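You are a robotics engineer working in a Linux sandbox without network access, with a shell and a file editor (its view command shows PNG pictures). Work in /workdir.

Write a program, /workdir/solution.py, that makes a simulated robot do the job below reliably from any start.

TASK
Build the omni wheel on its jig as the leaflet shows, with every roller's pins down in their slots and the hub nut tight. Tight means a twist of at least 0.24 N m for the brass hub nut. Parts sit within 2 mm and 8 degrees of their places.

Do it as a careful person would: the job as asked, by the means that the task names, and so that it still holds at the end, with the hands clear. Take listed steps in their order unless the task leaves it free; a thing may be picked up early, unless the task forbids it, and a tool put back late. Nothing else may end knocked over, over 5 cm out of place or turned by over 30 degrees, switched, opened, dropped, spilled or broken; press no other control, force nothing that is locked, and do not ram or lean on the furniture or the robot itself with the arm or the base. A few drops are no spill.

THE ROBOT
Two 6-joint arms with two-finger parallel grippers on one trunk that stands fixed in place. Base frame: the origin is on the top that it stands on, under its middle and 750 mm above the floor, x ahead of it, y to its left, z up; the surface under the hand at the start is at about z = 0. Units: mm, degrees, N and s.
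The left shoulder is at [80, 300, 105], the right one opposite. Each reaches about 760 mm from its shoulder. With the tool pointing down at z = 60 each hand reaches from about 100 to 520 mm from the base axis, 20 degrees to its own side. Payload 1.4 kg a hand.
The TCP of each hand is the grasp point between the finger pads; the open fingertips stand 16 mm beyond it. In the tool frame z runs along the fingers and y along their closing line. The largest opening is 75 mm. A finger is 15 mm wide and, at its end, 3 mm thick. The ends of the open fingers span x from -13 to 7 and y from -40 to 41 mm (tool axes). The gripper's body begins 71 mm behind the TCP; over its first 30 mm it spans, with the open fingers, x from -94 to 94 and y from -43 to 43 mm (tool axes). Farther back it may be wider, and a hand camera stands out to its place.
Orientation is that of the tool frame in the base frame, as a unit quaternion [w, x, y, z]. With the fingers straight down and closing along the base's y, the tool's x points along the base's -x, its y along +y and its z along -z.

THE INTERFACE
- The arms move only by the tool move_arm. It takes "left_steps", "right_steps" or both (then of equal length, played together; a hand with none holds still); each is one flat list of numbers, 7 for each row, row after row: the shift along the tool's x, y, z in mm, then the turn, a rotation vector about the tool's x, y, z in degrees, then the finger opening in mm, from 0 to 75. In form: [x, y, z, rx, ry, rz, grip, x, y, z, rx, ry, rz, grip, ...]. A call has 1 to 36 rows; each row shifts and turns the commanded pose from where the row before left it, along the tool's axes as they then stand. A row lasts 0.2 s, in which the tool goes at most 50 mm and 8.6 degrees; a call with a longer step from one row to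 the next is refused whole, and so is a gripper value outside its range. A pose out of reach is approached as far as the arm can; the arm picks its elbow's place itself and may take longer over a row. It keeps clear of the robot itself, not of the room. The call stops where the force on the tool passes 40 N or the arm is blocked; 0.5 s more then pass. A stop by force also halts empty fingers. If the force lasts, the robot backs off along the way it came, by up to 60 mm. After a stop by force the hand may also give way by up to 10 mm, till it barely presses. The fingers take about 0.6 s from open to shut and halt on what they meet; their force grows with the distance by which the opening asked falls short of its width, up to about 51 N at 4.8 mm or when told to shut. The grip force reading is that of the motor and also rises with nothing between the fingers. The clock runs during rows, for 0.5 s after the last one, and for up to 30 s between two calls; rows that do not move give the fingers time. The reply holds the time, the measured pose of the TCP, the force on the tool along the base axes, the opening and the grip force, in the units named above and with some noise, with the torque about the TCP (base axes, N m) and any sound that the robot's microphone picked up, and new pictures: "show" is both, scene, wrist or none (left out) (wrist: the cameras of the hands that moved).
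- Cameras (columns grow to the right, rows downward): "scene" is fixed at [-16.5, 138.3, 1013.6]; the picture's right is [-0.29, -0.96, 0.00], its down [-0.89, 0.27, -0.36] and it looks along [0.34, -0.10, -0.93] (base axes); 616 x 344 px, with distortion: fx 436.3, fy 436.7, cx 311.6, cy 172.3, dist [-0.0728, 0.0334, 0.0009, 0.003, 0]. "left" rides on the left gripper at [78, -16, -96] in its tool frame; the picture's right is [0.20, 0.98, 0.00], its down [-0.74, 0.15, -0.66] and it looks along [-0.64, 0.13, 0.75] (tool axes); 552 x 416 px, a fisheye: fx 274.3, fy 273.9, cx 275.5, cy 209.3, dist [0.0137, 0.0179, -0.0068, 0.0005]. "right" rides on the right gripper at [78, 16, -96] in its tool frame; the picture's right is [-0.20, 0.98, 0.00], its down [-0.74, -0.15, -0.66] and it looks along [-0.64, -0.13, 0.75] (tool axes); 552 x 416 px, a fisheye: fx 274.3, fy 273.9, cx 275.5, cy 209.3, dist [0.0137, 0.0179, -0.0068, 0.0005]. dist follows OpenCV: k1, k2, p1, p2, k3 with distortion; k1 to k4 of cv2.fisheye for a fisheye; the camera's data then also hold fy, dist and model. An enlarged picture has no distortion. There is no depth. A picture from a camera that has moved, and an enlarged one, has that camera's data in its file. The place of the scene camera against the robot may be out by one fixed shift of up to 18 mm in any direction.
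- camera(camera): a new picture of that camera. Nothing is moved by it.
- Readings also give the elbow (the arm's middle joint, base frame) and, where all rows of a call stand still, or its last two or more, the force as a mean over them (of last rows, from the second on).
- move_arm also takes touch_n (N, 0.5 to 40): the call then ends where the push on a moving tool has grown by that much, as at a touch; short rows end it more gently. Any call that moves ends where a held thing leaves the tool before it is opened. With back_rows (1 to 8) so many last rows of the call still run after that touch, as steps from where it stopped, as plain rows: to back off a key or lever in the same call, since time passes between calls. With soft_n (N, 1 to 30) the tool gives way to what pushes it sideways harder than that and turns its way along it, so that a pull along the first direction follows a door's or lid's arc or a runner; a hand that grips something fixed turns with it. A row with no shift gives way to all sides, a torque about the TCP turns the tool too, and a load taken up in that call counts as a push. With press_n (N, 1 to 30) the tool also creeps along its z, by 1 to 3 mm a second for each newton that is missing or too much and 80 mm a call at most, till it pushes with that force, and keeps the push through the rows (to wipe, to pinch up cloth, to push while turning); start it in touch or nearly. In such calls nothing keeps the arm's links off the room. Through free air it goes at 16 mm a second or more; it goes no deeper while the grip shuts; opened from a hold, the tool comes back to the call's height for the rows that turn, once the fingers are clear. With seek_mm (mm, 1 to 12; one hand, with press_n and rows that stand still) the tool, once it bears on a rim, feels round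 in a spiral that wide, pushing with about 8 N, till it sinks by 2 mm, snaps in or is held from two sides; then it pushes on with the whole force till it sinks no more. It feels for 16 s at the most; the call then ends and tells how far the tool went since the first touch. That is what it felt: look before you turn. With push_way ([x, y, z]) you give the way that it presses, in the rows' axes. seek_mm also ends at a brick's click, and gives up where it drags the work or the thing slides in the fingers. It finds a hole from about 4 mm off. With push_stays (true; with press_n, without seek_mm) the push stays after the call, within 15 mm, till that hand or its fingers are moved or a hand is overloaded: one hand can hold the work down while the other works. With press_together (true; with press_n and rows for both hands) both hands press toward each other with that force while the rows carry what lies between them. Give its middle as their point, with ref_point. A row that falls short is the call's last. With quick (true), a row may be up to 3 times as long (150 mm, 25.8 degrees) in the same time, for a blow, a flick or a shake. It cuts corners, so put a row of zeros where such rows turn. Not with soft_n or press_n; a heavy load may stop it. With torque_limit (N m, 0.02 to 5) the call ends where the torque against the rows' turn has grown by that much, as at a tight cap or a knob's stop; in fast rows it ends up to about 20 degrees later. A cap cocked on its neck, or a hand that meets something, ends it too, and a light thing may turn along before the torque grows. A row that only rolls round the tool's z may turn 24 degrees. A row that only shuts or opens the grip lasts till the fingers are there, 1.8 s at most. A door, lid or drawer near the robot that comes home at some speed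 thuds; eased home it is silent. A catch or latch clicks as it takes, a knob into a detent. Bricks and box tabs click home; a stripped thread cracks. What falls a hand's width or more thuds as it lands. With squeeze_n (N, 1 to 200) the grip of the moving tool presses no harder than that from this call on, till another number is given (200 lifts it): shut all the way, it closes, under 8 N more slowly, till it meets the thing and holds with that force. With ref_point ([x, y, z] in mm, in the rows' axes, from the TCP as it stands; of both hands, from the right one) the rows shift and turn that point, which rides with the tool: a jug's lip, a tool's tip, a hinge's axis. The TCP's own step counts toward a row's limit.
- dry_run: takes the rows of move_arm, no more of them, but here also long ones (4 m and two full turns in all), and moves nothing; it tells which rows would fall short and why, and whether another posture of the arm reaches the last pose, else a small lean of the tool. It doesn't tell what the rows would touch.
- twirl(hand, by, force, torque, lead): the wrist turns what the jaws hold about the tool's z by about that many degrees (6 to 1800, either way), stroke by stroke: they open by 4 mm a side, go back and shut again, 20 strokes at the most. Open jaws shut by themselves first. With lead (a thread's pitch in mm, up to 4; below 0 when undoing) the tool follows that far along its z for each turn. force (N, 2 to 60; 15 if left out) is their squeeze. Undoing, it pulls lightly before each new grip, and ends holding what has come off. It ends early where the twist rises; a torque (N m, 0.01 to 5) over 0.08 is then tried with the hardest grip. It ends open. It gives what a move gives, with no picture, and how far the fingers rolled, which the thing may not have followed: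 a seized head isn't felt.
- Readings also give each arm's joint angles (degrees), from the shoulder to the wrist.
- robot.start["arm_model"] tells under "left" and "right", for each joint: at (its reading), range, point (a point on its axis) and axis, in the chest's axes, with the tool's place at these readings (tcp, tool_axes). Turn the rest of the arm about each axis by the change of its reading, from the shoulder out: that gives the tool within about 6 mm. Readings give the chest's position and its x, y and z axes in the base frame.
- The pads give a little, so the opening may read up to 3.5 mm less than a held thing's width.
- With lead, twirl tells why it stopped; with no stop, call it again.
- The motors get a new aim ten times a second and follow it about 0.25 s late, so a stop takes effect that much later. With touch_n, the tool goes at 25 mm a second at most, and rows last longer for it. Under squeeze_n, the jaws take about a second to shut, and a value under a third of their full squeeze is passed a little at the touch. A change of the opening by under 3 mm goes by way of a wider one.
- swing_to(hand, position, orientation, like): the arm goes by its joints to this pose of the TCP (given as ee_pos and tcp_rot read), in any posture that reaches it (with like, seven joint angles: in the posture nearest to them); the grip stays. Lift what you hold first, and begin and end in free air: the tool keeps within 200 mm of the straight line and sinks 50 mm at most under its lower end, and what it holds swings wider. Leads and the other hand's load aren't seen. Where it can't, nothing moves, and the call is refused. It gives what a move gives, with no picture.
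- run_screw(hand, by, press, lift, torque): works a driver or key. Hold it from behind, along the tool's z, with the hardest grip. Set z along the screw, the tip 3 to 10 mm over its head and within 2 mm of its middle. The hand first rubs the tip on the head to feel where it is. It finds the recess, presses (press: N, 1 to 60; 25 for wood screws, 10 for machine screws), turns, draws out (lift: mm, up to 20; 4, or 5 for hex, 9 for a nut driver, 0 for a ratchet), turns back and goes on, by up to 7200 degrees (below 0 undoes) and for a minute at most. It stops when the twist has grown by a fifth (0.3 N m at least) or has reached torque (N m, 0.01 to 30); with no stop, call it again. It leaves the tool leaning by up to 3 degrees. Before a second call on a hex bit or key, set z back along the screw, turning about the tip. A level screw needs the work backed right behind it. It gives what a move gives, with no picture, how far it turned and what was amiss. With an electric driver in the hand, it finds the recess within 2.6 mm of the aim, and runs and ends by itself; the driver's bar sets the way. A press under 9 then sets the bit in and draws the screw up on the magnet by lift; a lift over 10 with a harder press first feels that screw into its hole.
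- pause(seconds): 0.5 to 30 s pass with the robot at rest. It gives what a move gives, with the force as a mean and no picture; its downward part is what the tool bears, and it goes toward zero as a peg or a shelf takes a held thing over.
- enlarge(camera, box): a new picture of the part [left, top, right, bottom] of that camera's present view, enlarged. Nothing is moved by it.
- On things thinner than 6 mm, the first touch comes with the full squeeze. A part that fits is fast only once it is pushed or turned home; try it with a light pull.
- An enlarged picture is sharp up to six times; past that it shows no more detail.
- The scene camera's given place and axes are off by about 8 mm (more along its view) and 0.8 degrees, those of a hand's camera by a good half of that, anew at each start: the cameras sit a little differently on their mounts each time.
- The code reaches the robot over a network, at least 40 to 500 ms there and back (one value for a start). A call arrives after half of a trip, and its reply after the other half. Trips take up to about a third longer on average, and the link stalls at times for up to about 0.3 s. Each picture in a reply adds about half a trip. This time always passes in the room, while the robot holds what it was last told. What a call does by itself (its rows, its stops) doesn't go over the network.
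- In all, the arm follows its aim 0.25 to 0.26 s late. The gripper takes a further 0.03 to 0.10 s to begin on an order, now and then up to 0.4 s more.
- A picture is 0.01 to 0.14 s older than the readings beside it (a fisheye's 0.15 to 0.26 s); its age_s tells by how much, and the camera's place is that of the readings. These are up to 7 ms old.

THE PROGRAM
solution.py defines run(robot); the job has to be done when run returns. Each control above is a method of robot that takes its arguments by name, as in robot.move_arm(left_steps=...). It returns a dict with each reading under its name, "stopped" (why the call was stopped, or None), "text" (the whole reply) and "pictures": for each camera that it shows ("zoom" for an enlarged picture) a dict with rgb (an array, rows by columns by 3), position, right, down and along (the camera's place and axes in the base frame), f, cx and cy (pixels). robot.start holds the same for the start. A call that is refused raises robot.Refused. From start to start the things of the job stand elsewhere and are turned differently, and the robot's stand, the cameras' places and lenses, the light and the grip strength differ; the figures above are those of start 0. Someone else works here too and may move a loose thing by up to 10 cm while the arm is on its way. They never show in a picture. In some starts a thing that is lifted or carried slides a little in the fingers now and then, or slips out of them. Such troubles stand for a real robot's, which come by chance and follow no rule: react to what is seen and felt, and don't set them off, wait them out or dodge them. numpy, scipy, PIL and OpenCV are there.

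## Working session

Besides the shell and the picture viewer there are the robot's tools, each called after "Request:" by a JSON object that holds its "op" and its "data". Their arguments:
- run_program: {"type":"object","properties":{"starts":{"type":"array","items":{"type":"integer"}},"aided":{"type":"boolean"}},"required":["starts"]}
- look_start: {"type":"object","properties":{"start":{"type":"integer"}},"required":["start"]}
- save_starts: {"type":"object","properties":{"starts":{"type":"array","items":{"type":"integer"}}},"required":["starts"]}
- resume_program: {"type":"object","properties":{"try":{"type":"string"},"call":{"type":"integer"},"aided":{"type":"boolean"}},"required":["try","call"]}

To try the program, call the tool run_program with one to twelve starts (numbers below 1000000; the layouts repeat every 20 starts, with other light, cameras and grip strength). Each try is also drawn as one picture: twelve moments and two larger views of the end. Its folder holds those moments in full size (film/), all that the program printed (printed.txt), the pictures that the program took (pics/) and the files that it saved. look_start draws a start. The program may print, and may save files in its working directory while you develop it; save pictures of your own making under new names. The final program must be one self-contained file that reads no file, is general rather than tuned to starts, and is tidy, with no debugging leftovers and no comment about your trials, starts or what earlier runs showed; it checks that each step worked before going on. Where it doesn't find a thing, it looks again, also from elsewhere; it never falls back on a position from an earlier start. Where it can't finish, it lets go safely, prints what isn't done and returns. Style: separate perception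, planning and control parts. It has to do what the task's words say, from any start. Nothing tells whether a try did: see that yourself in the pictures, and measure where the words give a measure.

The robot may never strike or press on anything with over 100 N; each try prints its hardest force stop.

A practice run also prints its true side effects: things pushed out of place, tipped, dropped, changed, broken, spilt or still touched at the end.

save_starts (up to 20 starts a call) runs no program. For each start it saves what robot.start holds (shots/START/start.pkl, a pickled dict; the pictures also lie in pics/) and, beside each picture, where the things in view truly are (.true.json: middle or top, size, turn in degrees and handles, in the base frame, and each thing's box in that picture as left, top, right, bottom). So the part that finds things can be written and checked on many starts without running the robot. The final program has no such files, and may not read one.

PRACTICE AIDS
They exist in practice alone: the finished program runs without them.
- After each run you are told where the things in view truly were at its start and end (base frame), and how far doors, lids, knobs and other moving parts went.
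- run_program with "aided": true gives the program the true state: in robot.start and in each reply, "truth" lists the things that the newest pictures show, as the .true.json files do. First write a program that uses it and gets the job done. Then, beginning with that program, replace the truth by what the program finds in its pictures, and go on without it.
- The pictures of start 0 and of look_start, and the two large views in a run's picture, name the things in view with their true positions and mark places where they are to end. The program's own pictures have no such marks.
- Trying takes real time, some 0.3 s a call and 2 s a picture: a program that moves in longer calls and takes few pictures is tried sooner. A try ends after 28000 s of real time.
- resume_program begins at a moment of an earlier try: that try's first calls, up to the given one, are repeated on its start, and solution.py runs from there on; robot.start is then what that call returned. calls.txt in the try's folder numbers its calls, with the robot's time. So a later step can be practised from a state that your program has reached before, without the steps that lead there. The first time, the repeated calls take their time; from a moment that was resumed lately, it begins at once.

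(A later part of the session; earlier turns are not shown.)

```bash
cd /workdir && cat src/d_find.py src/d_spot.py
```

```text
# =============================================================================
# Perception: the robot's own fingers
# =============================================================================


def hand_mask(view, mount, width, margin):
    """What the gripper hides from its camera, with a margin in mm."""
    mask = np.zeros_like(view.hidden)
    solids = [np.array([(x, y, z) for x in (-94, 17) for y in (-46, 46) for z in (-62, -90)])]
    for side in (-1, 1):
        levels = finger_levels(width, side)
        solids += [np.vstack(pair) for pair in zip(levels, levels[1:])]
    for corners in solids:
        pixels = np.clip(view.project(apply(inv(mount), corners)), -20000, 20000)
        cv2.fillConvexPoly(mask, cv2.convexHull(np.int32(pixels)), 1)
    return grown(mask, 1 + margin * view.f[0] / 120)


def apex_point(side, width):
    return np.array([APEX[0], side * (width / 2 + APEX[1]), APEX[2]])


def find_fingertip(view, mount, side, width):
    """The ray to a fingertip, which is dark before the table; None if it isn't clear."""
    middle = apex_point(side, width)
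    back = unit(np.cross((middle - mount[:3, 3]) * [1, 0, 1], [0, 1, 0]))
    s = np.arange(-16, 16, 0.1)
    grid = middle + s[:, None, None] * back + s[None, :, None] * np.array([0.0, 1.0, 0.0])
    light = sample(view.rgb, view.project(apply(inv(mount), grid))).max(2)
    black, table = np.percentile(light, [2, 65])
    for share in (0.45, 0.32, 0.22, 0.14):
        dark = np.uint8(light < black + share * (table - black))
        _, labels, boxes, _ = cv2.connectedComponentsWithStats(dark)
        for k, (_, top, _, height, _) in list(enumerate(boxes))[1:]:
            if top > 0 and top + height == len(s) and height > 40:
                near, farther = (np.flatnonzero(labels[top + row] == k) for row in (15, 40))
                if 30 <= len(near) <= 58 and 38 <= len(farther) <= 95:
                    return unit(apply(inv(mount), grid[top, near].mean(0)))
    return None


def fit_mount(mount, sightings):
    """The camera's pose on the tool from (side, width, ray) of fingertips, and the worst miss."""
    def moved(x):
        return pose(mount[:3, 3] + x[:3], rot(x[3:]) @ mount[:3, :3])

    def misses(x):
        tips = apply(inv(moved(x)), [apex_point(side, width) for side, width, _ in sightings])
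        rays = np.array([ray for _, _, ray in sightings])
        return np.r_[(tips - rays * norm(tips, axis=1)[:, None]).ravel(), 0.2 * x[3:]]

    x = np.zeros(6)
    for _ in range(4):
        x -= np.linalg.lstsq(jacobian(misses, x), misses(x), rcond=None)[0]
    return moved(x), abs(misses(x)).max()



# =============================================================================
# Perception: finding loose parts
# =============================================================================


def colour_cast(view):
    grey = np.median(view.rgb[view.rgb.min(2) > 45], axis=0)
    return grey / grey.mean()


def colours(rgb, cast):
    """Masks of what is red, brass and blue."""
    r, g, b = np.moveaxis(rgb / cast + 4, -1, 0)
    return {ROLLER: (r > 2.0 * g) & (r > 1.8 * b) & (r > 35),
            NUT: (g > 1.3 * b) & (r > 0.9 * g) & (r < 1.8 * g) & (g > 40),
            MIDDLE: (b > 2.1 * r) & (b > 40)}


def on_level(view, pixels, height):
    rays = view.ray(pixels) @ view.pose[:3, :3].T
    eye = view.pose[:3, 3]
    return eye + rays * ((height - eye[2]) / np.minimum(rays[..., 2:], -1e-3))


def from_above(view, image, height, cell, half):
    """The picture laid out on a level plane, what of it is in sight, and the plane's points."""
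    line = np.arange(-half, half, cell)
    middle = on_level(view, view.centre, height)
    grid = middle + np.stack([*np.meshgrid(line, line), np.zeros((len(line),) * 2)], -1)
    pixels = view.project(apply(inv(view.pose), grid))
    lit = norm((pixels - view.centre) / view.f, axis=-1) < 1.08
    return sample(image, pixels), view.shows(pixels) & lit, grid


def spot_by_outline(view, shape, keep=3, cell=1.6, pad=45):
    top, shown, grid = from_above(view, view.tone, shape.face, cell, 280)
    responses = np.pad(edge_responses(top, 1.5) * shown, ((0, 0), (pad, pad), (pad, pad)))
    P, D, _ = shape.visible(np.array([0.0, 0.0, 900.0]))
    pick = np.flatnonzero((abs(P[:, 2] + 2 - shape.face) < 3) & (abs(D[:, 2]) < 0.5))
    pick = pick[::1 + len(pick) // 140]
    n = len(top)
    best, angles = np.zeros((n, n), np.float32), np.zeros((n, n))
    for angle in np.arange(0, shape.period or 1, 4):
        R = rot([0, 0, angle])
        along = D[pick] @ R.T
        sectors = np.rint(np.arctan2(along[:, 0], -along[:, 1]) * 8 / np.pi).astype(int) % 8
        for scale in (0.93, 1.0, 1.07):
            offsets = np.rint(P[pick] @ R[:2].T * scale / cell).astype(int) + pad
            score = sum(responses[k, y:y + n, x:x + n] for k, (x, y) in zip(sectors, offsets))
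            angles[score > best] = angle
            best = np.maximum(best, score)
    peaks = np.argwhere((best == cv2.dilate(best, np.ones((31, 31)))) & (best > 0.1 * len(pick)))
    peaks = sorted(map(tuple, peaks), key=lambda at: -best[at])[:keep]
    return [spin(angles[at], grid[at] - UP * (shape.face - 2)) for at in peaks]


def spot_by_colour(view, shape, height, known=()):
    """Rough poses of the rollers, or the nut, that the coloured patches would be at that height."""
    rgb = view.rgb.copy()
    for T in known:
        rgb[view.silhouette(shape, inv(view.pose) @ T, view.f[0] / 80) > 0] = 0
    top, shown, grid = from_above(view, rgb, height, 1.0, 330)
    mask = cv2.morphologyEx(np.uint8(colours(top, view.cast)[shape] & shown), cv2.MORPH_OPEN, np.ones((4, 4)))
    count, labels, boxes, _ = cv2.connectedComponentsWithStats(mask)
    found = []
    for k in range(1, count):
        if (250 if shape is ROLLER else 450) < boxes[k, 4] < 2600:
            points = grid[labels == k]
            middle = points.mean(0)
            if shape is ROLLER:
                found.append(lying(middle, bearing(np.linalg.eigh(np.cov(points[:, :2].T))[1][:, 1])))
            else:
                found.append(pose(middle - UP * shape.top / 2))
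    return sorted(found, key=lambda T: norm(T[:3, 3] - view.pose[:3, 3]))


def spot(view, shape):
    """Where in a wide picture that part may be, likeliest first."""
    if shape.face:
        return spot_by_outline(view, shape)
    return spot_by_colour(view, shape, 14 if shape is ROLLER else 9)


def right_colour(view, shape, T):
    """Tells the plates, whose outlines are alike, apart."""
    if shape not in (HUB, MIDDLE, COVER):
        return True
    mask = view.silhouette(shape, T) > view.hidden
    around = (grown(mask, 8 * view.f[0] / T[2, 3]) > view.hidden) & ~mask
    blue = colours(view.rgb[mask], view.cast)[MIDDLE].mean() > 0.3
    bright = np.median(view.rgb[mask]) > 0.7 * np.median(view.rgb[around])
    return shape is (MIDDLE if blue else COVER if bright else HUB)


def polish(view, shape, T, hidden=None, tilt=5.0):
    """The final fit. The nut's many like edges can hold it a little off, so it is tried nearby too."""
    fit = fit_shape(view, shape, T, 1.3, hidden, tilt)
    for _ in range(2 if shape in NUTS else 0):
        fit = best_of(fit_shape(view, shape, pose(depth * unit(T[:3, 3])) @ fit.T @ spin(turn), 1.0,
                                hidden, tilt) for depth in (-5, 0, 5) for turn in (-3.3, 0, 3.3))
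    return fit


def locate(view, shape, near, span, turns=(0,), hidden=None, tilt=5.0):
    """Fits an upright part that is within span mm of the pose near in the room."""
    starts = search_shape(view, shape, inv(view.pose) @ near, span, turns, hidden)
    fit = best_of(fit_shape(view, shape, T, 4.0, hidden, tilt) for T in starts)
    return polish(view, shape, fit.T, hidden, tilt)


def tilt_of(shape, T):
    tilt = np.degrees(np.arccos(np.clip(T[2, 2], -1, 1)))
    return abs(90 - tilt) if shape is ROLLER else tilt


def level(shape, T):
    """The pose that a part seen at T has if it lies flat."""
    axis = unit(T[:3, 2] * [1, 1, 0]) if shape is ROLLER else UP
    return pose(T[:3, 3], rot(turn_between(T[:3, 2], axis)) @ T[:3, :3])


def leans(shape, T):
    """Whether a part seen at T rests on something with one side."""
    return tilt_of(shape, T) > (3 if shape is ROLLER else 6)


def resting(shape, T):
    return T if leans(shape, T) else level(shape, T)


def sides_of(shape):
    """The drawings of a part for each side that it may lie on."""
    return NUTS if shape is NUT else (shape,)


def convincing(shape, fit):
    """Whether an enlarged picture bears a fit out; on the full wheel many edges lie in the dark."""
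    return (fit.support >= (0.5 if fit.score > 600 else 0.6)
            and fit.score >= (165 if shape in NUTS else 50))


def recognise(view, shape, near, span, turns, hidden, tilt):
    """The drawing of the part that fits best round the pose near, and its fit."""
    fits = [(side, locate(view, side, near, span, turns, hidden, tilt)) for side in sides_of(shape)]
    if shape is NUT and max(fit.support for _, fit in fits) < 0.7:
        middle = UP * NUT.top / 2
        starts = [near @ pose(middle, rot(25 * heading(way))) @ pose(-middle)
                  for way in range(0, 360, 60)]
        leaning = [(side, locate(view, side, T, span, (0,), hidden, 10))
                   for side in NUTS for T in starts]
        fits += [(side, fit) for side, fit in leaning if fit.support > 0.7]
    return max(fits, key=lambda pair: pair[1].score)
```

```bash
cd /workdir && cat src/e_kin.py src/f_plan.py
```

```text
# =============================================================================
# Planning: an arm's kinematics, corrected by what its camera sees
# =============================================================================

JOINTS = [0, 1, 3, 4, 5, 6]  # the readings' third joint doesn't exist on this arm
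BASE, SHOULDER, ELBOW, PITCH, SWAY, ROLL = range(6)
ELBOW_STRAIGHT = 14.0


class Chain:
    """The arm as its readings have it."""

    def __init__(self, model, chest):
        self.home = np.array(model["at"])[JOINTS]
        self.points = np.array(model["point"])[JOINTS] + chest
        self.axes = unit(np.array(model["axis"])[JOINTS])
        self.low, self.high = np.array(model["range"], float)[JOINTS].T
        self.low[ELBOW] = ELBOW_STRAIGHT + 3
        axes = Rotation.from_matrix(np.array(model["tool_axes"]).T).as_matrix()
        self.home_tool = pose(np.array(model["tcp"]) + chest, axes)
        self.foot = self.points[BASE] * [1, 1, 0]

    def links(self, q):
        """The tool's pose, and a point on each joint's axis and the axis."""
        T, points, axes = np.eye(4), [], []
        for point, axis, R in zip(self.points, self.axes, rot(self.axes * (q - self.home)[:, None])):
            points.append(apply(T, point))
            axes.append(T[:3, :3] @ axis)
            T = T @ pose(point - R @ point, R)
        return T @ self.home_tool, np.array(points), np.array(axes)

    def tool(self, q):
        return self.links(q)[0]

    def rates(self, q):
        """The tool's shift and turn for a degree of each joint."""
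        T, points, axes = self.links(q)
        return np.vstack([np.radians(np.cross(axes, T[:3, 3] - points)).T, axes.T])


class Kinematics:
    """The arm as it truly stands. A Kalman filter learns its errors from parts that lie still."""

    # Joint zeros (6), sag of the three lifting joints, the stand's tilt (2) and height,
    # and the shift (3) and turn (3) of the tool with its camera.
    SPREAD = [0.3, 1.5, 1.5, 3, 2, 2, 0.5, 0.5, 0.5, 0.7, 0.7, 3, 2, 2, 2, 0.4, 0.6, 0.4]

    def __init__(self, chain, mount):
        self.chain, self.mount = chain, mount
        self.state = np.zeros(len(self.SPREAD))
        self.cover = np.diag(np.square(self.SPREAD))
        self.marks = {}

    def tool(self, q, state=None):
        x = self.state if state is None else state
        T, points, axes = self.chain.links(q)
        levers = -np.cross(axes, apply(T, [-44, 0, -150]) - points)[:, 2] / 300
        T = self.chain.tool(q + x[:6] + np.r_[0, x[6:9], 0, 0] * levers)
        stand = pose(self.chain.foot + x[11] * UP, rot([x[9], x[10], 0])) @ pose(-self.chain.foot)
        return stand @ T @ pose(x[12:15], rot(x[15:18]))

    def camera(self, q, state=None):
        return self.tool(q, state) @ self.mount

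    def joints(self, goal, near=None):
        """The readings at which the tool truly has that pose; None if it is out of reach."""
        chain = self.chain
        if near is None:
            way, side = bearing(goal[:3, 3] - chain.foot), chain.axes[BASE, 2]
            near = [side * way, 30, 80, 65, 90, side * wrap(way - bearing(-goal[:3, 0]))]
        q = np.array(near, float)
        for _ in range(16):
            T = self.tool(q)
            miss = np.r_[goal[:3, 3] - T[:3, 3], rotvec(goal[:3, :3] @ T[:3, :3].T)]
            if abs(miss).max() < 0.02:
                return q
            step = np.linalg.lstsq(chain.rates(q + self.state[:6]), miss, rcond=None)[0]
            last, q = q, np.clip(q + step * min(1, 30 / abs(step).max()), chain.low, chain.high)
            if abs(q - last).max() < 1e-3:
                break
        return None

    def lifted(self, q, height, point=(0, 0, 12)):
        """The joints with that point of the tool raised by the shoulder alone."""
        q = np.array(q, float)
        goal = apply(self.tool(q), point)[2] + height
        for _ in range(4):
            q[SHOULDER] += (goal - apply(self.tool(q), point)[2]) / self.chain.rates(q)[2, SHOULDER]
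        return q

    def _new_mark(self, name, T, floor):
        if name not in self.marks:
            self.marks[name] = len(self.state)
            self.state, self.cover = np.pad(self.state, (0, 4)), np.pad(self.cover, (0, 4))
        mark = slice(self.marks[name], self.marks[name] + 4)
        self.state[mark] = [T[0, 3], T[1, 3], np.mean(floor), bearing(T[:3, 0])]
        self.cover[mark, :] = self.cover[:, mark] = 0
        self.cover[mark, mark] = np.diag(np.square([100, 100, 0.2 + np.ptp(floor) / 2, 30]))

    def learn(self, name, q, seen, floor, spoked):
        """Takes in a level part, seen at that pose in the camera; floor bounds its foot's height."""
        noise = np.diag(np.square([0.5, 0.5, 0.5, 0.15, 0.15, 0.15] if spoked else
                                  [0.6, 0.6, 0.7, 0.6, 0.6, 1e4]))

        def misses(x):
            T, mark = self.camera(q, x) @ seen, x[self.marks[name]:]
            turn = wrap(bearing(T[:3, 0]) - mark[3], 60)
            return np.r_[T[:3, 3] - mark[:3], np.degrees(T[:2, 2]), turn]

        for anew in (name not in self.marks, True):  # a part that doesn't agree has been moved
            if anew:
                self._new_mark(name, self.camera(q) @ seen, floor)
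            x = self.state
            for _ in range(2):
                H = jacobian(misses, x)
                miss, S = misses(x) + H @ (self.state - x), H @ self.cover @ H.T + noise
                gain = self.cover @ H.T @ inv(S)
                x = self.state - gain @ miss
            if miss @ inv(S) @ miss < 30:
                self.state, self.cover = x, self.cover - gain @ S @ gain.T
                return



# =============================================================================
# Planning: grasps and ways
# =============================================================================

TRAVEL = 135.0  # height of the TCP between places
FRONT = 425.0  # on its way the TCP stays this side of the leaflet, which leans at the back
LABEL_TOP = 43.0  # a label stands on the far rim of each tray
LEAFLET = 470.0  # what seems to lie farther ahead may be a picture on it
BESIDE_LEAFLET = 505.0  # what lies farther ahead is reached past the leaflet's edge
HAND = np.array([(x, side * y, z) for side in (-1, 1) for x, y, z in
                 [(-94, 50, -71), (17, 46, -62), (92, 30, -88), (-100, 45, -120), (-100, 45, -200)]])


class Grip:
    """How a part is held: its width, the opening before, the squeeze and the fingertips' level."""

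    def __init__(self, width, opening, squeeze, tips):
        self.width, self.opening, self.squeeze, self.tips = width, opening, squeeze, tips


GRIPS = {HUB: Grip(20, 52, 40, 24), MIDDLE: Grip(2 * BOSS, 66, 40, 16), COVER: Grip(2 * BOSS, 68, 30, 6.5),
         NUT: Grip(35, 52, 35, 3), UPTURNED_NUT: Grip(35, 52, 35, 3), ROLLER: Grip(2 * ROLLER_RADIUS, 44, 24, -4.0)}
LEANS = np.arange(-24, 25, 8)  # of the tool, round a roller that lies on the bench
SLANTS = (0, 7, -7, 14, -14, 21, -21)  # of a roller between the fingers
FLAT_SLANTS = (0, 6, *range(12, 46, 3))  # of a plate or the nut
STEEP_SLANTS = (43, -38)  # of the nut that is to be turned over
TIPPING = 86.0  # the tilt that stands it on its rim
STROKE_STEP = 6.0  # degrees that the nut is turned in one row
NUT_TURN = 360 * (STUD_TOP - NUT_SEAT) / 1.5  # degrees from the top of the stud to the cover
PAD, TIP = -1.5, 15.0  # the middle of a fingertip, along the tool's x and z


def hold_of(shape, slant=0.0):
    """A part's pose in the tool; slant turns it about the closing line."""
    tips = GRIPS[shape].tips
    if shape is ROLLER:
        crown = [PAD + 0.17 * slant, 0, TIP + tips + 0.04 * abs(slant)]
        return pose(crown, rot([0, slant, 0]) @ DOWN) @ lying([0, 0, 0], 0)
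    corner = 6.5 * np.sin(np.radians(abs(slant)))
    return (pose([PAD, 0, TIP], rot([0, slant, 0]) @ DOWN)
            @ spin(30, [-0.1 * slant, 0, -tips - corner / 2]))


def matched(shape, T, goal):
    """Of the poses that look the same as goal, the nearest to T."""
    axis = goal[:3, 2] * (1 if goal[:3, 2] @ T[:3, 2] > 0 else -1)
    R = rot(turn_between(T[:3, 2], axis)) @ T[:3, :3]
    if shape.period:
        R = R @ rot([0, 0, wrap(bearing(R.T @ goal[:3, 0]), shape.period)])
    return pose(goal[:3, 3], R)


def tool_for(shape, hold, goal, near):
    """The tool's pose, close to near, that has the held part at goal."""
    return matched(shape, near @ hold, goal) @ inv(hold)


def strain(kin, T):
    """How awkward a pose is: near the joints' ends, the leaflet, the bench or the arm's foot."""
    q = kin.joints(T)
    if q is None:
        return np.inf
    room = np.minimum(q - kin.chain.low, kin.chain.high - q) / [10, 10, 34, 10, 10, 18]
    body = apply(T, HAND)
    if T[0, 3] > BESIDE_LEAFLET and T[1, 3] > 200:
        overhang = 2 * abs(wrap(bearing(-T[:3, 0]) + 3))
    else:
        overhang = max(0, (body[:, 0] - 0.36 * body[:, 2])[body[:, 1] < 390].max(initial=0) - 450) / 3
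    return (60 * (np.maximum(1 - room, 0) ** 2).sum() + overhang + abs(q[ROLL]) / 40
            + max(0, 45 - body[:, 2].min()) / 2
            + max(0, 95 - norm((body - kin.chain.foot)[:, :2], axis=1).min()) / 1.5)


def easiest(kin, shape, hold, goal, leans=(0,), penalty=lambda T: 0):
    """The strain and the pose of the tool that best brings the part, held like that, to goal."""
    if shape is ROLLER:
        axis = goal[:3, 2]
        level = matched(shape, lying(goal[:3, 3], bearing(axis)), goal)
        ways = [(0.5 * abs(lean), level @ spin(lean) @ pose(R=rot([flip, 0, 0])))
                for lean in leans for flip in (0, 180)]
    else:
        start = goal if shape.period else goal @ spin(-3 - bearing(goal[:3, 0]))
        ways = [(0, start @ spin(angle)) for angle in np.arange(0, 360, shape.period or 20)]
    best = (np.inf, None)
    for cost, T in sorted(ways, key=lambda way: way[0]):
        T = T @ inv(hold)
        cost += penalty(T)
        if cost < best[0]:
            best = min(best, (cost + strain(kin, T), T), key=lambda way: way[0])
    return best


def finger_skin(width, margin):
    """Points all over the fingers' outer faces, that far out from them."""
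    points = []
    for side in (-1, 1):
        levels = finger_levels(width + 2 * margin, side)[:5, 1::2] + [[-margin, 0, 0], [margin, 0, 0]]
        for low, high in zip(levels, levels[1:]):
            points += [np.linspace(*row, 12) for row in np.linspace(low, high, 10)]
    return np.vstack(points)


SKINS = {0: finger_skin(20, 2.0), 6: finger_skin(20, 1.0), 25: finger_skin(19, 0.0)}  # by penalty
OPEN_FINGERS = {shape: finger_skin(grip.opening, 0) for shape, grip in GRIPS.items()}
BARE_WHEELS = [draw_wheel([HUB], []), draw_wheel([HUB, MIDDLE], [])]


def plan_place(kin, shape, hold, wheel, seat):
    """The strain and the tool's pose for a seat, with the fingers clear of spokes and shaft."""
    if shape is UPTURNED_NUT or shape is not ROLLER and norm(hold[:2, 2]) > np.sin(np.radians(21)):
        return np.inf, None
    gate, below = ENTRIES[shape].gates[0], BARE_WHEELS[int(seat[2, 3] > MIDDLE_SEAT)]
    wheel = raised(wheel, gate)

    def tightness(T):
        return next((cost for cost, skin in SKINS.items() if shape is not ROLLER
                     or not below.contains(apply(inv(wheel) @ T, skin)).any()), np.inf)

    cost, tool = easiest(kin, shape, hold, wheel @ seat, np.arange(-21, 22, 3), tightness)
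    return cost, None if tool is None else raised(tool, -gate)


def roller_strain(kin, wheel, seat):
    return min(abs(slant) + plan_place(kin, ROLLER, hold_of(ROLLER, slant), wheel, seat)[0]
               for slant in SLANTS)


def round_axis(T, axis, angle):
    """The pose T turned clockwise about the upright through the point axis."""
    return spin(-angle, axis) @ pose(-axis) @ T


def can_turn(kin, q, least_elbow):
    return (q is not None and abs(q[ROLL]) < 108 and q[ELBOW] > least_elbow
            and q[PITCH] < kin.chain.high[PITCH] - 3)


def plan_stroke(kin, axis):
    """Joints for a long clockwise turn of the fingers round the nut on an upright stud."""
    nut = spin(bearing(axis - kin.chain.foot) + 30, axis + (NUT_SEAT + 3.5) * UP)
    runs = []
    for slant in (0, 6, 12, 18):
        runs.append((slant, []))
        for angle in np.arange(-102, 103, STROKE_STEP):
            q = kin.joints(round_axis(nut @ inv(hold_of(NUT, slant)), axis, angle))
            if can_turn(kin, q, 38):
                runs[-1][1].append(q)
            else:
                runs.append((slant, []))
    return max(runs, key=lambda run: len(run[1]) - run[0] / 2)[1]


def plan_turn(kin, q, axis, step):
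    """Joints that turn the tool from q clockwise round an upright, bearing down a little."""
    start, path = raised(kin.tool(q), -1.5), []
    for angle in np.arange(step, 205, step):
        q = kin.joints(round_axis(start, axis, angle), q)
        if not can_turn(kin, q, 30):
            break
        path.append(q)
    return path


def crowding(T, shape, where, wheel, blocked):
    """How near the open hand at T comes to the wheel, a tray's label or what blocked it before."""
    fingers, cost = apply(T, OPEN_FINGERS[shape]), 0.0
    if beside(wheel, where):
        P = apply(inv(wheel), np.vstack([apply(T, HAND), fingers]))
        depths = np.minimum(JIG.radius + 2 - norm(P[:, :2], axis=1), NUT_SEAT - P[:, 2])
        cost += 10 * max(0, depths.max())
    foremost = fingers[fingers[:, 2] < LABEL_TOP, 0].max(initial=0)
    cost += 6 * max(0, foremost - max(FRONT, where[0, 3] + shape.radius + 3))
    return cost + sum(max(0, 60 - 1.3 * norm(rotvec(inv(B) @ T)))
                      for B in blocked if norm((B - T)[:2, 3]) < 30)


def plan_grasp(kin, shape, where, wheel, seat, slants, blocked):
    """The hold and the tool's pose for taking a part that lies at where; None if out of reach.
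    The nut may be held so that it has to be set down nearer and taken anew."""
    def awkward(T):
        return 20 * abs(T[2, 1]) + crowding(T, shape, where, wheel, blocked)

    best = (np.inf, None)
    for slant in slants:
        hold = hold_of(shape, slant)
        if abs(slant) < best[0]:
            cost, T = easiest(kin, shape, hold, where, LEANS, awkward)
            later = plan_place(kin, shape, hold, wheel, seat)[0]
            cost += abs(slant) + (min(later, 80) if shape in NUTS else later)
            best = min(best, (cost, (hold, T)), key=lambda way: way[0])
    return best[1]


def beside(wheel, T):
    return norm((T - wheel)[:2, 3]) > JIG.radius


def on_edge(hold):
    """For the nut held at a slant: the bench's pose in the tool once the nut is tipped up on it."""
    middle, tilt = apply(hold, UP * NUT.top / 2), TIPPING * np.sign(hold[0, 2])
    return pose(middle, rot([0, tilt, 0]) @ hold[:3, :3]) @ pose(-UP * (NUT.radius + 1))


def overhead(kin, q):
    """The joints at the height for travel over those of q."""
    T = kin.tool(q)
    rise = max(0.0, TRAVEL - T[2, 3])
    aside = 0.12 * rise if T[0, 3] > BESIDE_LEAFLET and T[1, 3] > 200 else 0
    for share in (1, 0.75, 0.5, 0.25):
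        high = kin.joints(pose([0, aside, share * rise]) @ T, q)
        if high is not None and high[ELBOW] > 28 and high[PITCH] < kin.chain.high[PITCH] - 4:
            return kin.lifted(high, (1 - share) * rise)
    return kin.lifted(q, rise)


def straight(kin, start, end, pace):
    """Joints that take the TCP along a line, so many mm at a time."""
    a, b = kin.tool(start)[:3, 3], kin.tool(end)[:3, 3]
    path = []
    for share in np.linspace(0, 1, 2 + int(norm(b - a) / pace))[1:]:
        q = start + share * (end - start)
        path.append(shifted(kin, q, a + share * (b - a)))
    return path


def shifted(kin, q, position):
    """The joints near q with the TCP at that position, turned as little as it can be."""
    low, high = np.minimum(q, kin.chain.low + [5, 5, 11, 5, 5, 5]), np.maximum(q, kin.chain.high - 4)
    for _ in range(5):
        J = kin.chain.rates(q) * np.array([1, 1, 1, 1.5, 1.5, 1.5])[:, None]
        miss = np.r_[position - kin.tool(q)[:3, 3], 0, 0, 0]
        step = np.linalg.solve(J.T @ J + 0.05 * np.eye(6), J.T @ miss)
        J[:, ((q <= low) & (step < 0)) | ((q >= high) & (step > 0))] = 0
        q = np.clip(q + np.linalg.solve(J.T @ J + 0.05 * np.eye(6), J.T @ miss), low, high)
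    return q


def crossing(kin, start, end):
    """Joints for the way between two overhead poses, round the arm's foot."""
    path = []
    for q in np.linspace(start, end, 2 + int(np.max(abs(end - start) / [4.5, 6, 8, 7, 7, 7]))):
        x, y, z = kin.tool(q)[:3, 3]
        path.append(shifted(kin, q, np.array([min(x, FRONT), y, max(z, TRAVEL)])))
    if norm(kin.tool(start)[:3, 3] - kin.tool(end)[:3, 3]) < 60 and abs(end - start)[ROLL] < 20:
        return straight(kin, start, end, 20)
    return straight(kin, start, path[0], 25) + path + straight(kin, path[-1], end, 20)


class Entry:
    """How a part goes in: heights over its seat, and how well it has to be lined up."""

    def __init__(self, hover, gates, caught, tolerance):
        self.hover = hover  # clear of everything
        self.gates = gates  # where the fit begins along and across the part
        self.caught = caught  # below this the fit holds it
        self.tolerance = np.array(tolerance)  # along, across and turned


ENTRIES = {HUB: Entry(16, (9, 9), 6, (0.8, 0.8, 1.2)),
           MIDDLE: Entry(50, (33.5, 33.5), 30.5, (0.8, 0.8, 0.7)),
           COVER: Entry(29, (12, 12), 9, (0.8, 0.8, 0.7)),
           NUT: Entry(15, (9, 9), 9.8, (0.5, 0.5, 180)),
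           ROLLER: Entry(17, (10, 4), 1.5, (0.5, 0.9, 1.0))}


def lengthwise(shape, T):
    return T[:3, 2] if shape is ROLLER else T[:3, 0]


def entry_misses(kin, shape, hold, goal, q):
    """By how much the held part misses its gates when the shoulder lowers it from q."""
    along = heading(bearing(lengthwise(shape, goal)))
    height = (kin.tool(q) @ hold)[2, 3] - goal[2, 3]
    misses = []
    for gate, way in zip(ENTRIES[shape].gates, (along, np.cross(UP, along))):
        T = kin.tool(kin.lifted(q, gate - height, hold[:3, 3])) @ hold
        misses.append((T - goal)[:3, 3] @ way)
    turn = wrap(bearing(lengthwise(shape, T)) - bearing(along), 60)
    return np.r_[misses, turn * (shape is not NUT)]


def wrist_turns(kin, shape, hold, goal, q, beyond):
    """The turns of the wrist that slide a part which is hung up toward its fit, and beyond."""
    T = kin.tool(q) @ hold
    along = heading(bearing(lengthwise(shape, goal)))
    shift = (goal - T)[:3, 3] * [1, 1, 0]
    way = unit(shift)
    if shape is ROLLER:  # its barrel lies on a spoke, or else its pins do
        way = along if T[2, 3] - goal[2, 3] > 6.5 else np.cross(UP, along)
        way = way * np.sign(way @ shift)
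    turn = wrap(bearing(along) - bearing(lengthwise(shape, T)), 60) * (shape is not NUT)
    rates = kin.chain.rates(q)[[0, 1, 5], PITCH:]
    return np.linalg.solve(rates, np.r_[(shift + beyond * way)[:2], turn])
```

```bash
cd /workdir && cat src/g_arm.py src/h_eye.py src/h_nut.py
```

```text
# =============================================================================
# Control: one arm
# =============================================================================


class Trouble(Exception):
    """A step didn't work; it may be tried again."""


class Missing(Trouble):
    """This hand doesn't find the part or doesn't reach it; the other may."""


class Arm:
    """Drives an arm by its joints, whose friction makes each trail its aim by a learnt angle."""

    RUN_UP = np.array([2.0, 4.8, 3.4, -3.2, 3.0, 3.0])  # every precise stop is made from this side
    USUAL_LAG = {1: np.array([0.4, 0.9, 0.8, 0.8, 0.7, 0.7]),
                 -1: np.array([-0.4, -1.3, -0.7, -0.8, -0.7, -0.7])}
    EASE = (0.7, 1.1, 1.1, 0.8, 0.55, 0.36, 0.22, 0.12, 0.05, 0)

    def __init__(self, robot, side):
        self.robot, self.side = robot, side
        self.chain = Chain(robot.start["arm_model"][side], np.array(robot.start["chest position"]))
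        self.lag = dict(self.USUAL_LAG)
        self.stops_here = 0
        self.blocked = []  # poses of the tool that something stood in the way of
        self.fixed = False  # whether what the fingers hold must stay where it is
        self._read(robot.pause(seconds=0.5))
        self.grip = float(np.clip(self.width, 0, 75))
        self.wide = View(robot.camera(camera=side)["pictures"][side])
        self.kin = Kinematics(self.chain, inv(self.chain.tool(self.q)) @ self.wide.read)
        self.finger_margin, self.cast = 10.0, colour_cast(self.wide)
        self.stretched = False  # steps near the arm's full stretch fall a little short
        self.reset_aim(self.q)

    # --- readings

    def _read(self, reply):
        self.reply = reply
        q = np.array(reply[self.side + "_joint angles"])[JOINTS]
        J = self.chain.rates(q)[:3]  # the position has finer digits than the angles
        miss = reply[self.side + "_ee_pos"] - self.chain.tool(q)[:3, 3]
        self.q = q + J.T @ np.linalg.solve(J @ J.T + 16 * np.eye(3), miss)
        self.width = reply[self.side + "_grip_width"]

    @property
    def twist(self):
        """How hard, in N m, the tool is held back from turning clockwise."""
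        return self.reply[self.side + "_moment"][2]

    @property
    def tool(self):
        return self.kin.tool(self.q)

    def _view(self, picture):
        view = View(picture)
        view.pose, view.cast = self.kin.camera(self.q), self.cast
        view.hidden = hand_mask(view, self.kin.mount, self.width, self.finger_margin)
        return view

    def picture(self):
        return self._view(self.robot.camera(camera=self.side)["pictures"][self.side])

    def enlarged(self, points):
        """A picture that just takes in these points of the room."""
        X = apply(inv(self.kin.camera(self.q)), points)
        xy = np.clip(X[:, :2] / np.maximum(X[:, 2:], 20), -1.1, 1.1)
        xs, ys = np.linspace(xy.min(0), xy.max(0), 3).T
        grid = self.wide.project([[(x, y, 1) for x in xs] for y in ys])
        low = np.array([grid[:, 0, 0].max(), grid[0, :, 1].max()])
        high = np.array([grid[:, 2, 0].min(), grid[2, :, 1].min()])
        half = np.maximum((high - low) / 2, 44)
        middle = np.clip((low + high) / 2, 20, self.wide.size - 20)
        box = np.r_[np.maximum(middle - half, 0), np.minimum(middle + half, self.wide.size)]
        reply = self.robot.enlarge(camera=self.side, box=[int(v) for v in box])
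        return self._view(reply["pictures"]["zoom"])

    # --- moves

    def reset_aim(self, aim):
        """Sets the aim outright, close to where the arm is, so that steps can be reckoned from it."""
        self.aim = np.clip(aim, self.chain.low + 0.5, self.chain.high - 0.5)
        T = self.chain.tool(self.aim)
        self._read(self.robot.swing_to(
            hand=self.side, position=T[:3, 3].tolist(), like=np.insert(self.aim, 2, 0).tolist(),
            orientation=np.roll(Rotation.from_matrix(T[:3, :3]).as_quat(), 1).tolist()))
        self.stretched = False

    def _send(self, rows, **options):
        self._read(self.robot.move_arm(**{self.side + "_steps": np.ravel(rows).tolist()}, **options))
        return self.reply["stopped"]

    def _back_out(self):
        """After a stop the aim isn't known: goes up by plain steps and sets it anew."""
        if self.fixed:
            self.grip = min(75.0, self.width + 20)
            self._send([[0, 0, 0, 0, 0, 0, self.grip]] * 3)
        T = self.chain.tool(self.q)
        up = T[:3, :3].T @ unit(UP - 0.6 * T[:3, 2]) * np.clip(125 - T[2, 3], 0, 70) / 6
        self._send([[*up, 0, 0, 0, self.grip]] * 6)
        self.reset_aim(self.q)

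    def play(self, aims, still=2, **options):
        """Sends the aim through these joint angles, a row for each unless the step is too long."""
        rows, here = [], self.chain.tool(self.aim)
        for aim in aims:
            aim = np.clip(aim, self.chain.low + 0.5, self.chain.high - 0.5)
            whole = inv(here) @ self.chain.tool(aim)
            n = 1 + int(max(norm(whole[:3, 3]) / 36, norm(rotvec(whole)) / 7.2,
                            abs(aim - self.aim).max() / 9))
            for q in np.linspace(self.aim, aim, n + 1)[1:]:
                step = inv(here) @ self.chain.tool(q)
                here = here @ step
                if norm(step[:3, 3]) > 49 or norm(rotvec(step)) > 8.5:
                    half = pose(step[:3, 3] / 2, rot(rotvec(step) / 2))
                    rows.append([*half[:3, 3], *rotvec(half), self.grip])
                    step = inv(half) @ step
                rows.append([*step[:3, 3], *rotvec(step), self.grip])
            self.aim = aim
            self.stretched |= aim[ELBOW] < 55
        rows += [[0, 0, 0, 0, 0, 0, self.grip]] * still
        for first in range(0, len(rows), 36):
            stopped = self._send(rows[first:first + 36], **options)
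            if stopped:
                self._back_out()
                raise Trouble(f"the {self.side} arm stopped: {stopped}")

    def set_grip(self, opening, squeeze=None):
        self.grip = float(opening)
        self.play([], still=6 if squeeze else 2, **({"squeeze_n": squeeze} if squeeze else {}))

    def led(self, path):
        """Aims that lead each joint along the path by as much as it trails."""
        aims, last, lead = [], self.q, np.clip(self.aim - self.q, self.lag[-1], self.lag[1])
        for q in path:
            lead = np.select([q - last > 0.05, q - last < -0.05], [self.lag[1], self.lag[-1]], lead)
            aims.append(q + lead)
            last = q
        return aims

    def follow(self, path, **options):
        self.play(self.led(path), **options)

    def settle(self, q, via=()):
        """Comes to rest at q with every joint's friction and play taken up the same way."""
        ways = np.sign(self.RUN_UP)
        aim = q + np.where(ways > 0, self.lag[1], self.lag[-1])
        aims = self.led(via) + [aim - self.RUN_UP * k for k in self.EASE]
        if self.stretched or min(a[ELBOW] for a in aims) < 55:
            self.play(aims[:len(via) + 2], still=0)
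            self.reset_aim(self.aim)
            aims = aims[len(via) + 3:]
        self.play(aims)
        dbg('    settle', self.side, len(via), self.q - q, self.aim - self.q, (self.tool - self.kin.tool(q))[:3, 3])
        if abs(self.q - q).max() > 4:
            self.blocked.append(self.kin.tool(q))
            self._back_out()
            raise Trouble(f"the {self.side} arm didn't get where it was sent")
        self.stops_here += 1
        change = self.aim - self.q - (aim - q)
        change /= max(1, abs(change).max() / 1.5) * min(self.stops_here + 1, 4)
        for way in (1, -1):  # a load shifts both lags of a lifting joint; elsewhere it's friction
            lag = self.lag[way] + change * np.where(ways == way, 1, [-1, 0.8, 0.8, 0.8, -0.5, -1])
            self.lag[way] = np.clip(lag, self.USUAL_LAG[way] - 1.5, self.USUAL_LAG[way] + 1.5)

    def swing_shoulder(self, angle, pace=0.7):
        """Raises or lowers the tool by the shoulder alone: friction holds the other joints."""
        aim = self.aim.copy()
        aim[SHOULDER] = angle + self.lag[1 if angle > self.q[SHOULDER] else -1][SHOULDER]
        self.play(np.linspace(self.aim, aim, 2 + int(abs(aim - self.aim).max() / pace))[1:])

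    def slack_aim(self):
        return self.q + (self.lag[1] + self.lag[-1]) / 2

    def relax(self, first=BASE):
        """Takes the push of that joint and the later ones off whatever the tool touches."""
        self.play([np.r_[self.aim[:first], self.slack_aim()[first:]]], still=1)

    def nudge(self, turns):
        """Turns the wrist slowly, as far as a light push takes it, while the arm keeps its aim."""
        friction = (self.lag[1] - self.lag[-1])[PITCH:] / 2
        start = self.slack_aim()[PITCH:] + friction * np.clip(turns / 0.2, -1, 1)
        self.play([np.r_[self.aim[:PITCH], wrist] for wrist in np.linspace(start, start + turns, 6)])
        self.relax(PITCH)

    def line_to(self, q, good=lambda: True):
        """Goes straight to a precise stop, and takes a new run-up while that isn't good."""
        start, goal = q - self.RUN_UP / 2, self.kin.tool(q)
        far = norm((self.kin.tool(start) - self.tool)[:3, 3]) > 30
        lag, borne = dict(self.lag), 0
        for count in range(7):
            self.settle(q, straight(self.kin, self.q, start, 18) if far and not count else [])
            borne = borne + 1 if self.tool[2, 3] > goal[2, 3] + 9 else 0
            if borne == 2:
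                self.lag = lag
                self.blocked.append(goal)
                raise Trouble(f"something is in the way of the {self.side} hand")
            if good() and not borne:
                return

    def rise(self):
        top = overhead(self.kin, self.q)
        if self.tool[2, 3] < TRAVEL - 8:
            path = straight(self.kin, self.q, top, 5)
            self.follow(path[:4] + path[4:-1:4] + [top], still=0)

    def travel(self, q):
        """Goes up and over to the place above q."""
        self.rise()
        top, self.stops_here = overhead(self.kin, q), 0
        self.settle(top, crossing(self.kin, self.q, top))


# =============================================================================
# Perception: looking with a hand's camera
# =============================================================================


class Sighting:
    """A part as a camera saw it; its pose in the room improves as the kinematics are learnt."""

    def __init__(self, arm, shape, T):
        self.kin, self.q, self.shape, self.T = arm.kin, arm.q, shape, T

    @property
    def pose(self):
        return self.kin.camera(self.q) @ self.T


def extent(shape, T, margin):
    """Points round a part."""
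    radius = ROLLER_RADIUS if shape is ROLLER else shape.radius
    top = min(shape.top, 22) if shape is HUB else shape.top
    return apply(T, [(x, y, z) for x, y in ring(radius + margin, 12)
                     for z in (shape.bottom - margin * (shape is ROLLER), top + margin * (shape is ROLLER))])


class Eye:
    """What one hand's camera knows of the wheel and of the part in the fingers."""

    def __init__(self, arm, wheel):
        self.arm, self.wheel = arm, wheel
        self.wheel_seen = None
        self.practised = False  # whether the arm's errors have been learnt
        self.held = self.hold = None

    def screen(self, view):
        """What the held part hides."""
        if self.held is None:
            return None
        return view.silhouette(self.held, inv(self.arm.kin.mount) @ self.hold, 1 + view.f[0] / 150)

    def measure(self, shape, near, span, turns=(0,), view=None):
        """Fits a part, known to be within span mm of near, to an enlarged picture."""
        view = view or self.arm.enlarged(extent(shape, near, span + 3))
        near = resting(shape, near) if self.practised else level(shape, near)
        known_level = self.practised and shape in (JIG, *NUTS) and not leans(shape, near)
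        shape, fit = recognise(view, shape, near, span, turns if shape.period else (0,),
                               self.screen(view), 0.3 if known_level else 5.0)
        dbg('  see', NAMES.get(shape, 'wheel'), fit.support, fit.score, (view.pose @ fit.T)[:3, 3], 'd', (view.pose @ fit.T - near)[:3, 3], 'tilt', tilt_of(shape, view.pose @ fit.T), 'yaw', bearing(lengthwise(shape, view.pose @ fit.T)))
        note('see', shape=NAMES.get(shape, 'wheel'), T=fit.T, near=near, arm=self.arm, eye=self)
        if convincing(shape, fit) and right_colour(view, shape, fit.T):
            return Sighting(self.arm, shape, fit.T)
        return None

    def learn(self, seen):
        """Corrects the kinematics by a part that lies flat on the bench or in its tray."""
        shape = seen.shape
        name, floor = ("wheel", 0) if shape is self.wheel.shape else (NAMES[shape], TRAY_FLOOR)
        if shape is not ROLLER and tilt_of(shape, seen.pose) < 9:
            self.arm.kin.learn(name, seen.q, seen.T, (0, floor), shape not in (JIG, *NUTS))

    def candidates(self, shape):
        """Rough poses of what looks like that part in the whole of the present view."""
        view, found = self.arm.picture(), []
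        for near in spot(view, shape):
            fit = best_of(locate(view, side, near, 5) for side in sides_of(shape))
            if fit.support > 0.58 and right_colour(view, shape, fit.T):
                found.append(view.pose @ fit.T if shape.face else near)
        return found

    def see_held(self, view):
        """Finds how the part now sits in the fingers."""
        mount = self.arm.kin.mount
        last = inv(mount) @ self.hold
        fit = best_of(polish(view, self.held, T) for T in (last, fit_shape(view, self.held, last).T))
        if fit.support < 0.7:
            for slant in (0, -10, 10, -20, 20):
                near = self.arm.tool @ pose([0, 0, 10], rot([0, slant, 0])) @ pose([0, 0, -10]) @ self.hold
                fit = best_of([fit, locate(view, self.held, near, 10)])
        dbg('  held', fit.support, fit.score, (mount @ fit.T)[:3, 3], (mount @ fit.T)[:3, 2] * 57.3, 'd', (mount @ fit.T - self.hold)[:3, 3], 'w', self.arm.width)
        note('held', shape=NAMES[self.held], T=fit.T, arm=self.arm, eye=self)
        if fit.support < 0.5:
            raise Trouble(f"{NAMES[self.held]} doesn't sit well in the fingers")
        self.hold = mount @ fit.T

    def wheel_view(self, span):
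        near = self.wheel_seen.pose
        points = [extent(JIG, near, span), extent(JIG, raised(near, 42), 0)]
        if self.held is not None:
            points.append(extent(self.held, self.arm.tool @ self.hold, 2))
        view = self.arm.enlarged(np.vstack(points))
        view.wheel = self.wheel.shape, inv(view.pose) @ near
        return view

    def see_wheel(self, view, span, turns=(0,), learn=False):
        near = self.wheel_seen.pose
        seen = (self.measure(self.wheel.shape, near, span, turns, view)
                or self.measure(self.wheel.shape, near, 15, np.arange(-24, 25, 4), view))
        if seen is None:
            raise Trouble("the wheel isn't where it was")
        if not self.wheel.parts:
            seen.T = seen.T @ spin(bearing(near[:3, 0]) - bearing(seen.pose[:3, 0]))
        if learn:
            self.learn(seen)
        self.wheel_seen, self.wheel.place = seen, seen.pose

    def watch(self, span=3.0, turns=(0,), learn=False):
        """One picture of the wheel and of the held part."""
        if self.held is not None and not self.holding():
            raise Trouble("the part has left the fingers")
        view = self.wheel_view(span)
        if self.held is not None:
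            self.see_held(view)
        self.see_wheel(view, span, turns, learn)

    def holding(self):
        """Whether a part is in the fingers; one that has slipped out of them is forgotten."""
        if self.held is not None and self.arm.width < GRIPS[self.held].width - 9:
            self.held = None
        return self.held is not None

    def on_wheel(self, shape, seat):
        """Looks for a part that has been let go, in its seat or elsewhere on the wheel."""
        wheel, view = self.wheel_seen.pose, self.wheel_view(6)
        rises = np.linspace(0, ENTRIES[shape].gates[0], 4 if shape is MIDDLE else 2)
        guesses = [raised(wheel @ seat, rise) for rise in rises]
        if not shape.face:
            taken = [wheel @ roller_seat(*slot) for slot in self.wheel.rollers if shape is ROLLER]
            guesses += [T for rise in (0, 12)
                        for T in spot_by_colour(view, shape, seat[2, 3] + rise, taken)
                        if norm((T - wheel)[:2, 3]) < RIM]
        for near in guesses:
            turns = (-4, 0, 4) if near is guesses[0] else np.arange(-30, 30, 5)
            seen = self.measure(shape, near, 5, turns, view)
            if seen and not shape.face:  # a plate leaves too little of the wheel to be seen
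                view.hidden = view.hidden | view.silhouette(shape, seen.T, 1 + view.f[0] / 150)
                self.see_wheel(view, 4, (-3, 0, 3))
            if seen:
                return seen
        return None

    def peg_bearing(self):
        jig = level(JIG, self.wheel_seen.pose)
        view = self.arm.enlarged(extent(PEG, raised(jig, 8), 0))
        hidden = self.screen(view)
        starts = search_shape(view, PEG, inv(view.pose) @ jig, 3, np.arange(0, 60, 5), hidden, 0.5)
        fit = max((fit_shape(view, PEG, T, 0.7, hidden, 0.05) for T in starts), key=lambda f: f.support)
        fit = fit_shape(view, PEG, fit.T, 0.4, hidden, 0.05)
        dbg('peg', fit.support, fit.score, wrap(bearing((view.pose @ fit.T)[:3, 0]), 60))
        return bearing((view.pose @ fit.T)[:3, 0]) if fit.support > 0.5 and fit.score > 50 else None


# =============================================================================
# Control: turning the nut with the fingers
# =============================================================================


class NutTurner:
    """Turns the nut once it is on the stud. The light grip slips before it could turn the jig."""

    LIGHT, HARD = 9, 50  # squeeze in N
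    SEATED, ENOUGH, PLENTY = 0.06, 0.31, 0.40  # twist in N m, beyond what the joints' friction shows

    def __init__(self, arm, axis):
        self.arm, self.axis = arm, axis
        self.stroke = plan_stroke(arm.kin, axis)
        self.free_twists = [0.1]
        if len(self.stroke) < 6:
            raise Missing(f"the {arm.side} arm can't turn the nut")

    def twists(self, step, rows):
        """Turns clockwise as far as the wrist goes, and yields the nut's twist every few rows."""
        path = plan_turn(self.arm.kin, self.arm.q, self.axis, step)
        for first in range(0, len(path), rows):
            self.arm.follow(path[first:first + rows], still=3)
            arm = self.arm; dbg('tw', arm.q[ROLL], arm.twist - np.median(self.free_twists), arm.reply[arm.side + "_moment"], arm.reply[arm.side + "_wrist_force"], (arm.aim - arm.q)[ROLL], arm.tool[:3, 3] - self.axis)
            yield self.arm.twist - np.median(self.free_twists)

    def regrasp(self):
        """Opens, winds the hand back to the stroke's beginning and shuts it lightly on the nut."""
        arm, start = self.arm, self.stroke[0]

        def centred():
            return abs(arm.tool - arm.kin.tool(start)).max() < 2

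        arm.relax()
        arm.set_grip(GRIPS[NUT].opening + 6)
        arm.settle(start, [q for q in self.stroke[:0:-1] if q[ROLL] > arm.q[ROLL]])
        if not centred():
            arm.line_to(start, centred)
        arm.set_grip(0, self.LIGHT)
        if abs(arm.width - GRIPS[NUT].width) > 3:
            raise Trouble("the fingers didn't close on the nut")

    def runs_freely(self):
        """One stroke under the light grip; it ends early where the nut seems to meet the cover."""
        for twist in self.twists(STROKE_STEP, 12):
            if len(self.free_twists) < 20:
                self.free_twists.append(self.arm.twist)
            if twist > self.SEATED:
                return False
        return True

    def turns_tight(self):
        """Small steps under the hard grip, till the twist shows that the nut is tight."""
        self.arm.set_grip(0, self.HARD)
        firm = 0
        for _, twist in zip(range(14), self.twists(2, 1)):
            firm += (twist > self.ENOUGH) + (twist > self.PLENTY)
            if firm >= 4:
                return True
        return False

    def tighten(self):
        """Strokes till the nut is tight, for up to half as many turns again as the stud has."""
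        strokes = int(1.5 * NUT_TURN / (STROKE_STEP * (len(self.stroke) - 1)))
        for count in range(strokes + 2):
            self.regrasp()
            if not self.runs_freely() or count >= 0.8 * strokes:
                self.regrasp()
                if self.turns_tight():
                    return
        raise Trouble("the nut doesn't get tight")
```

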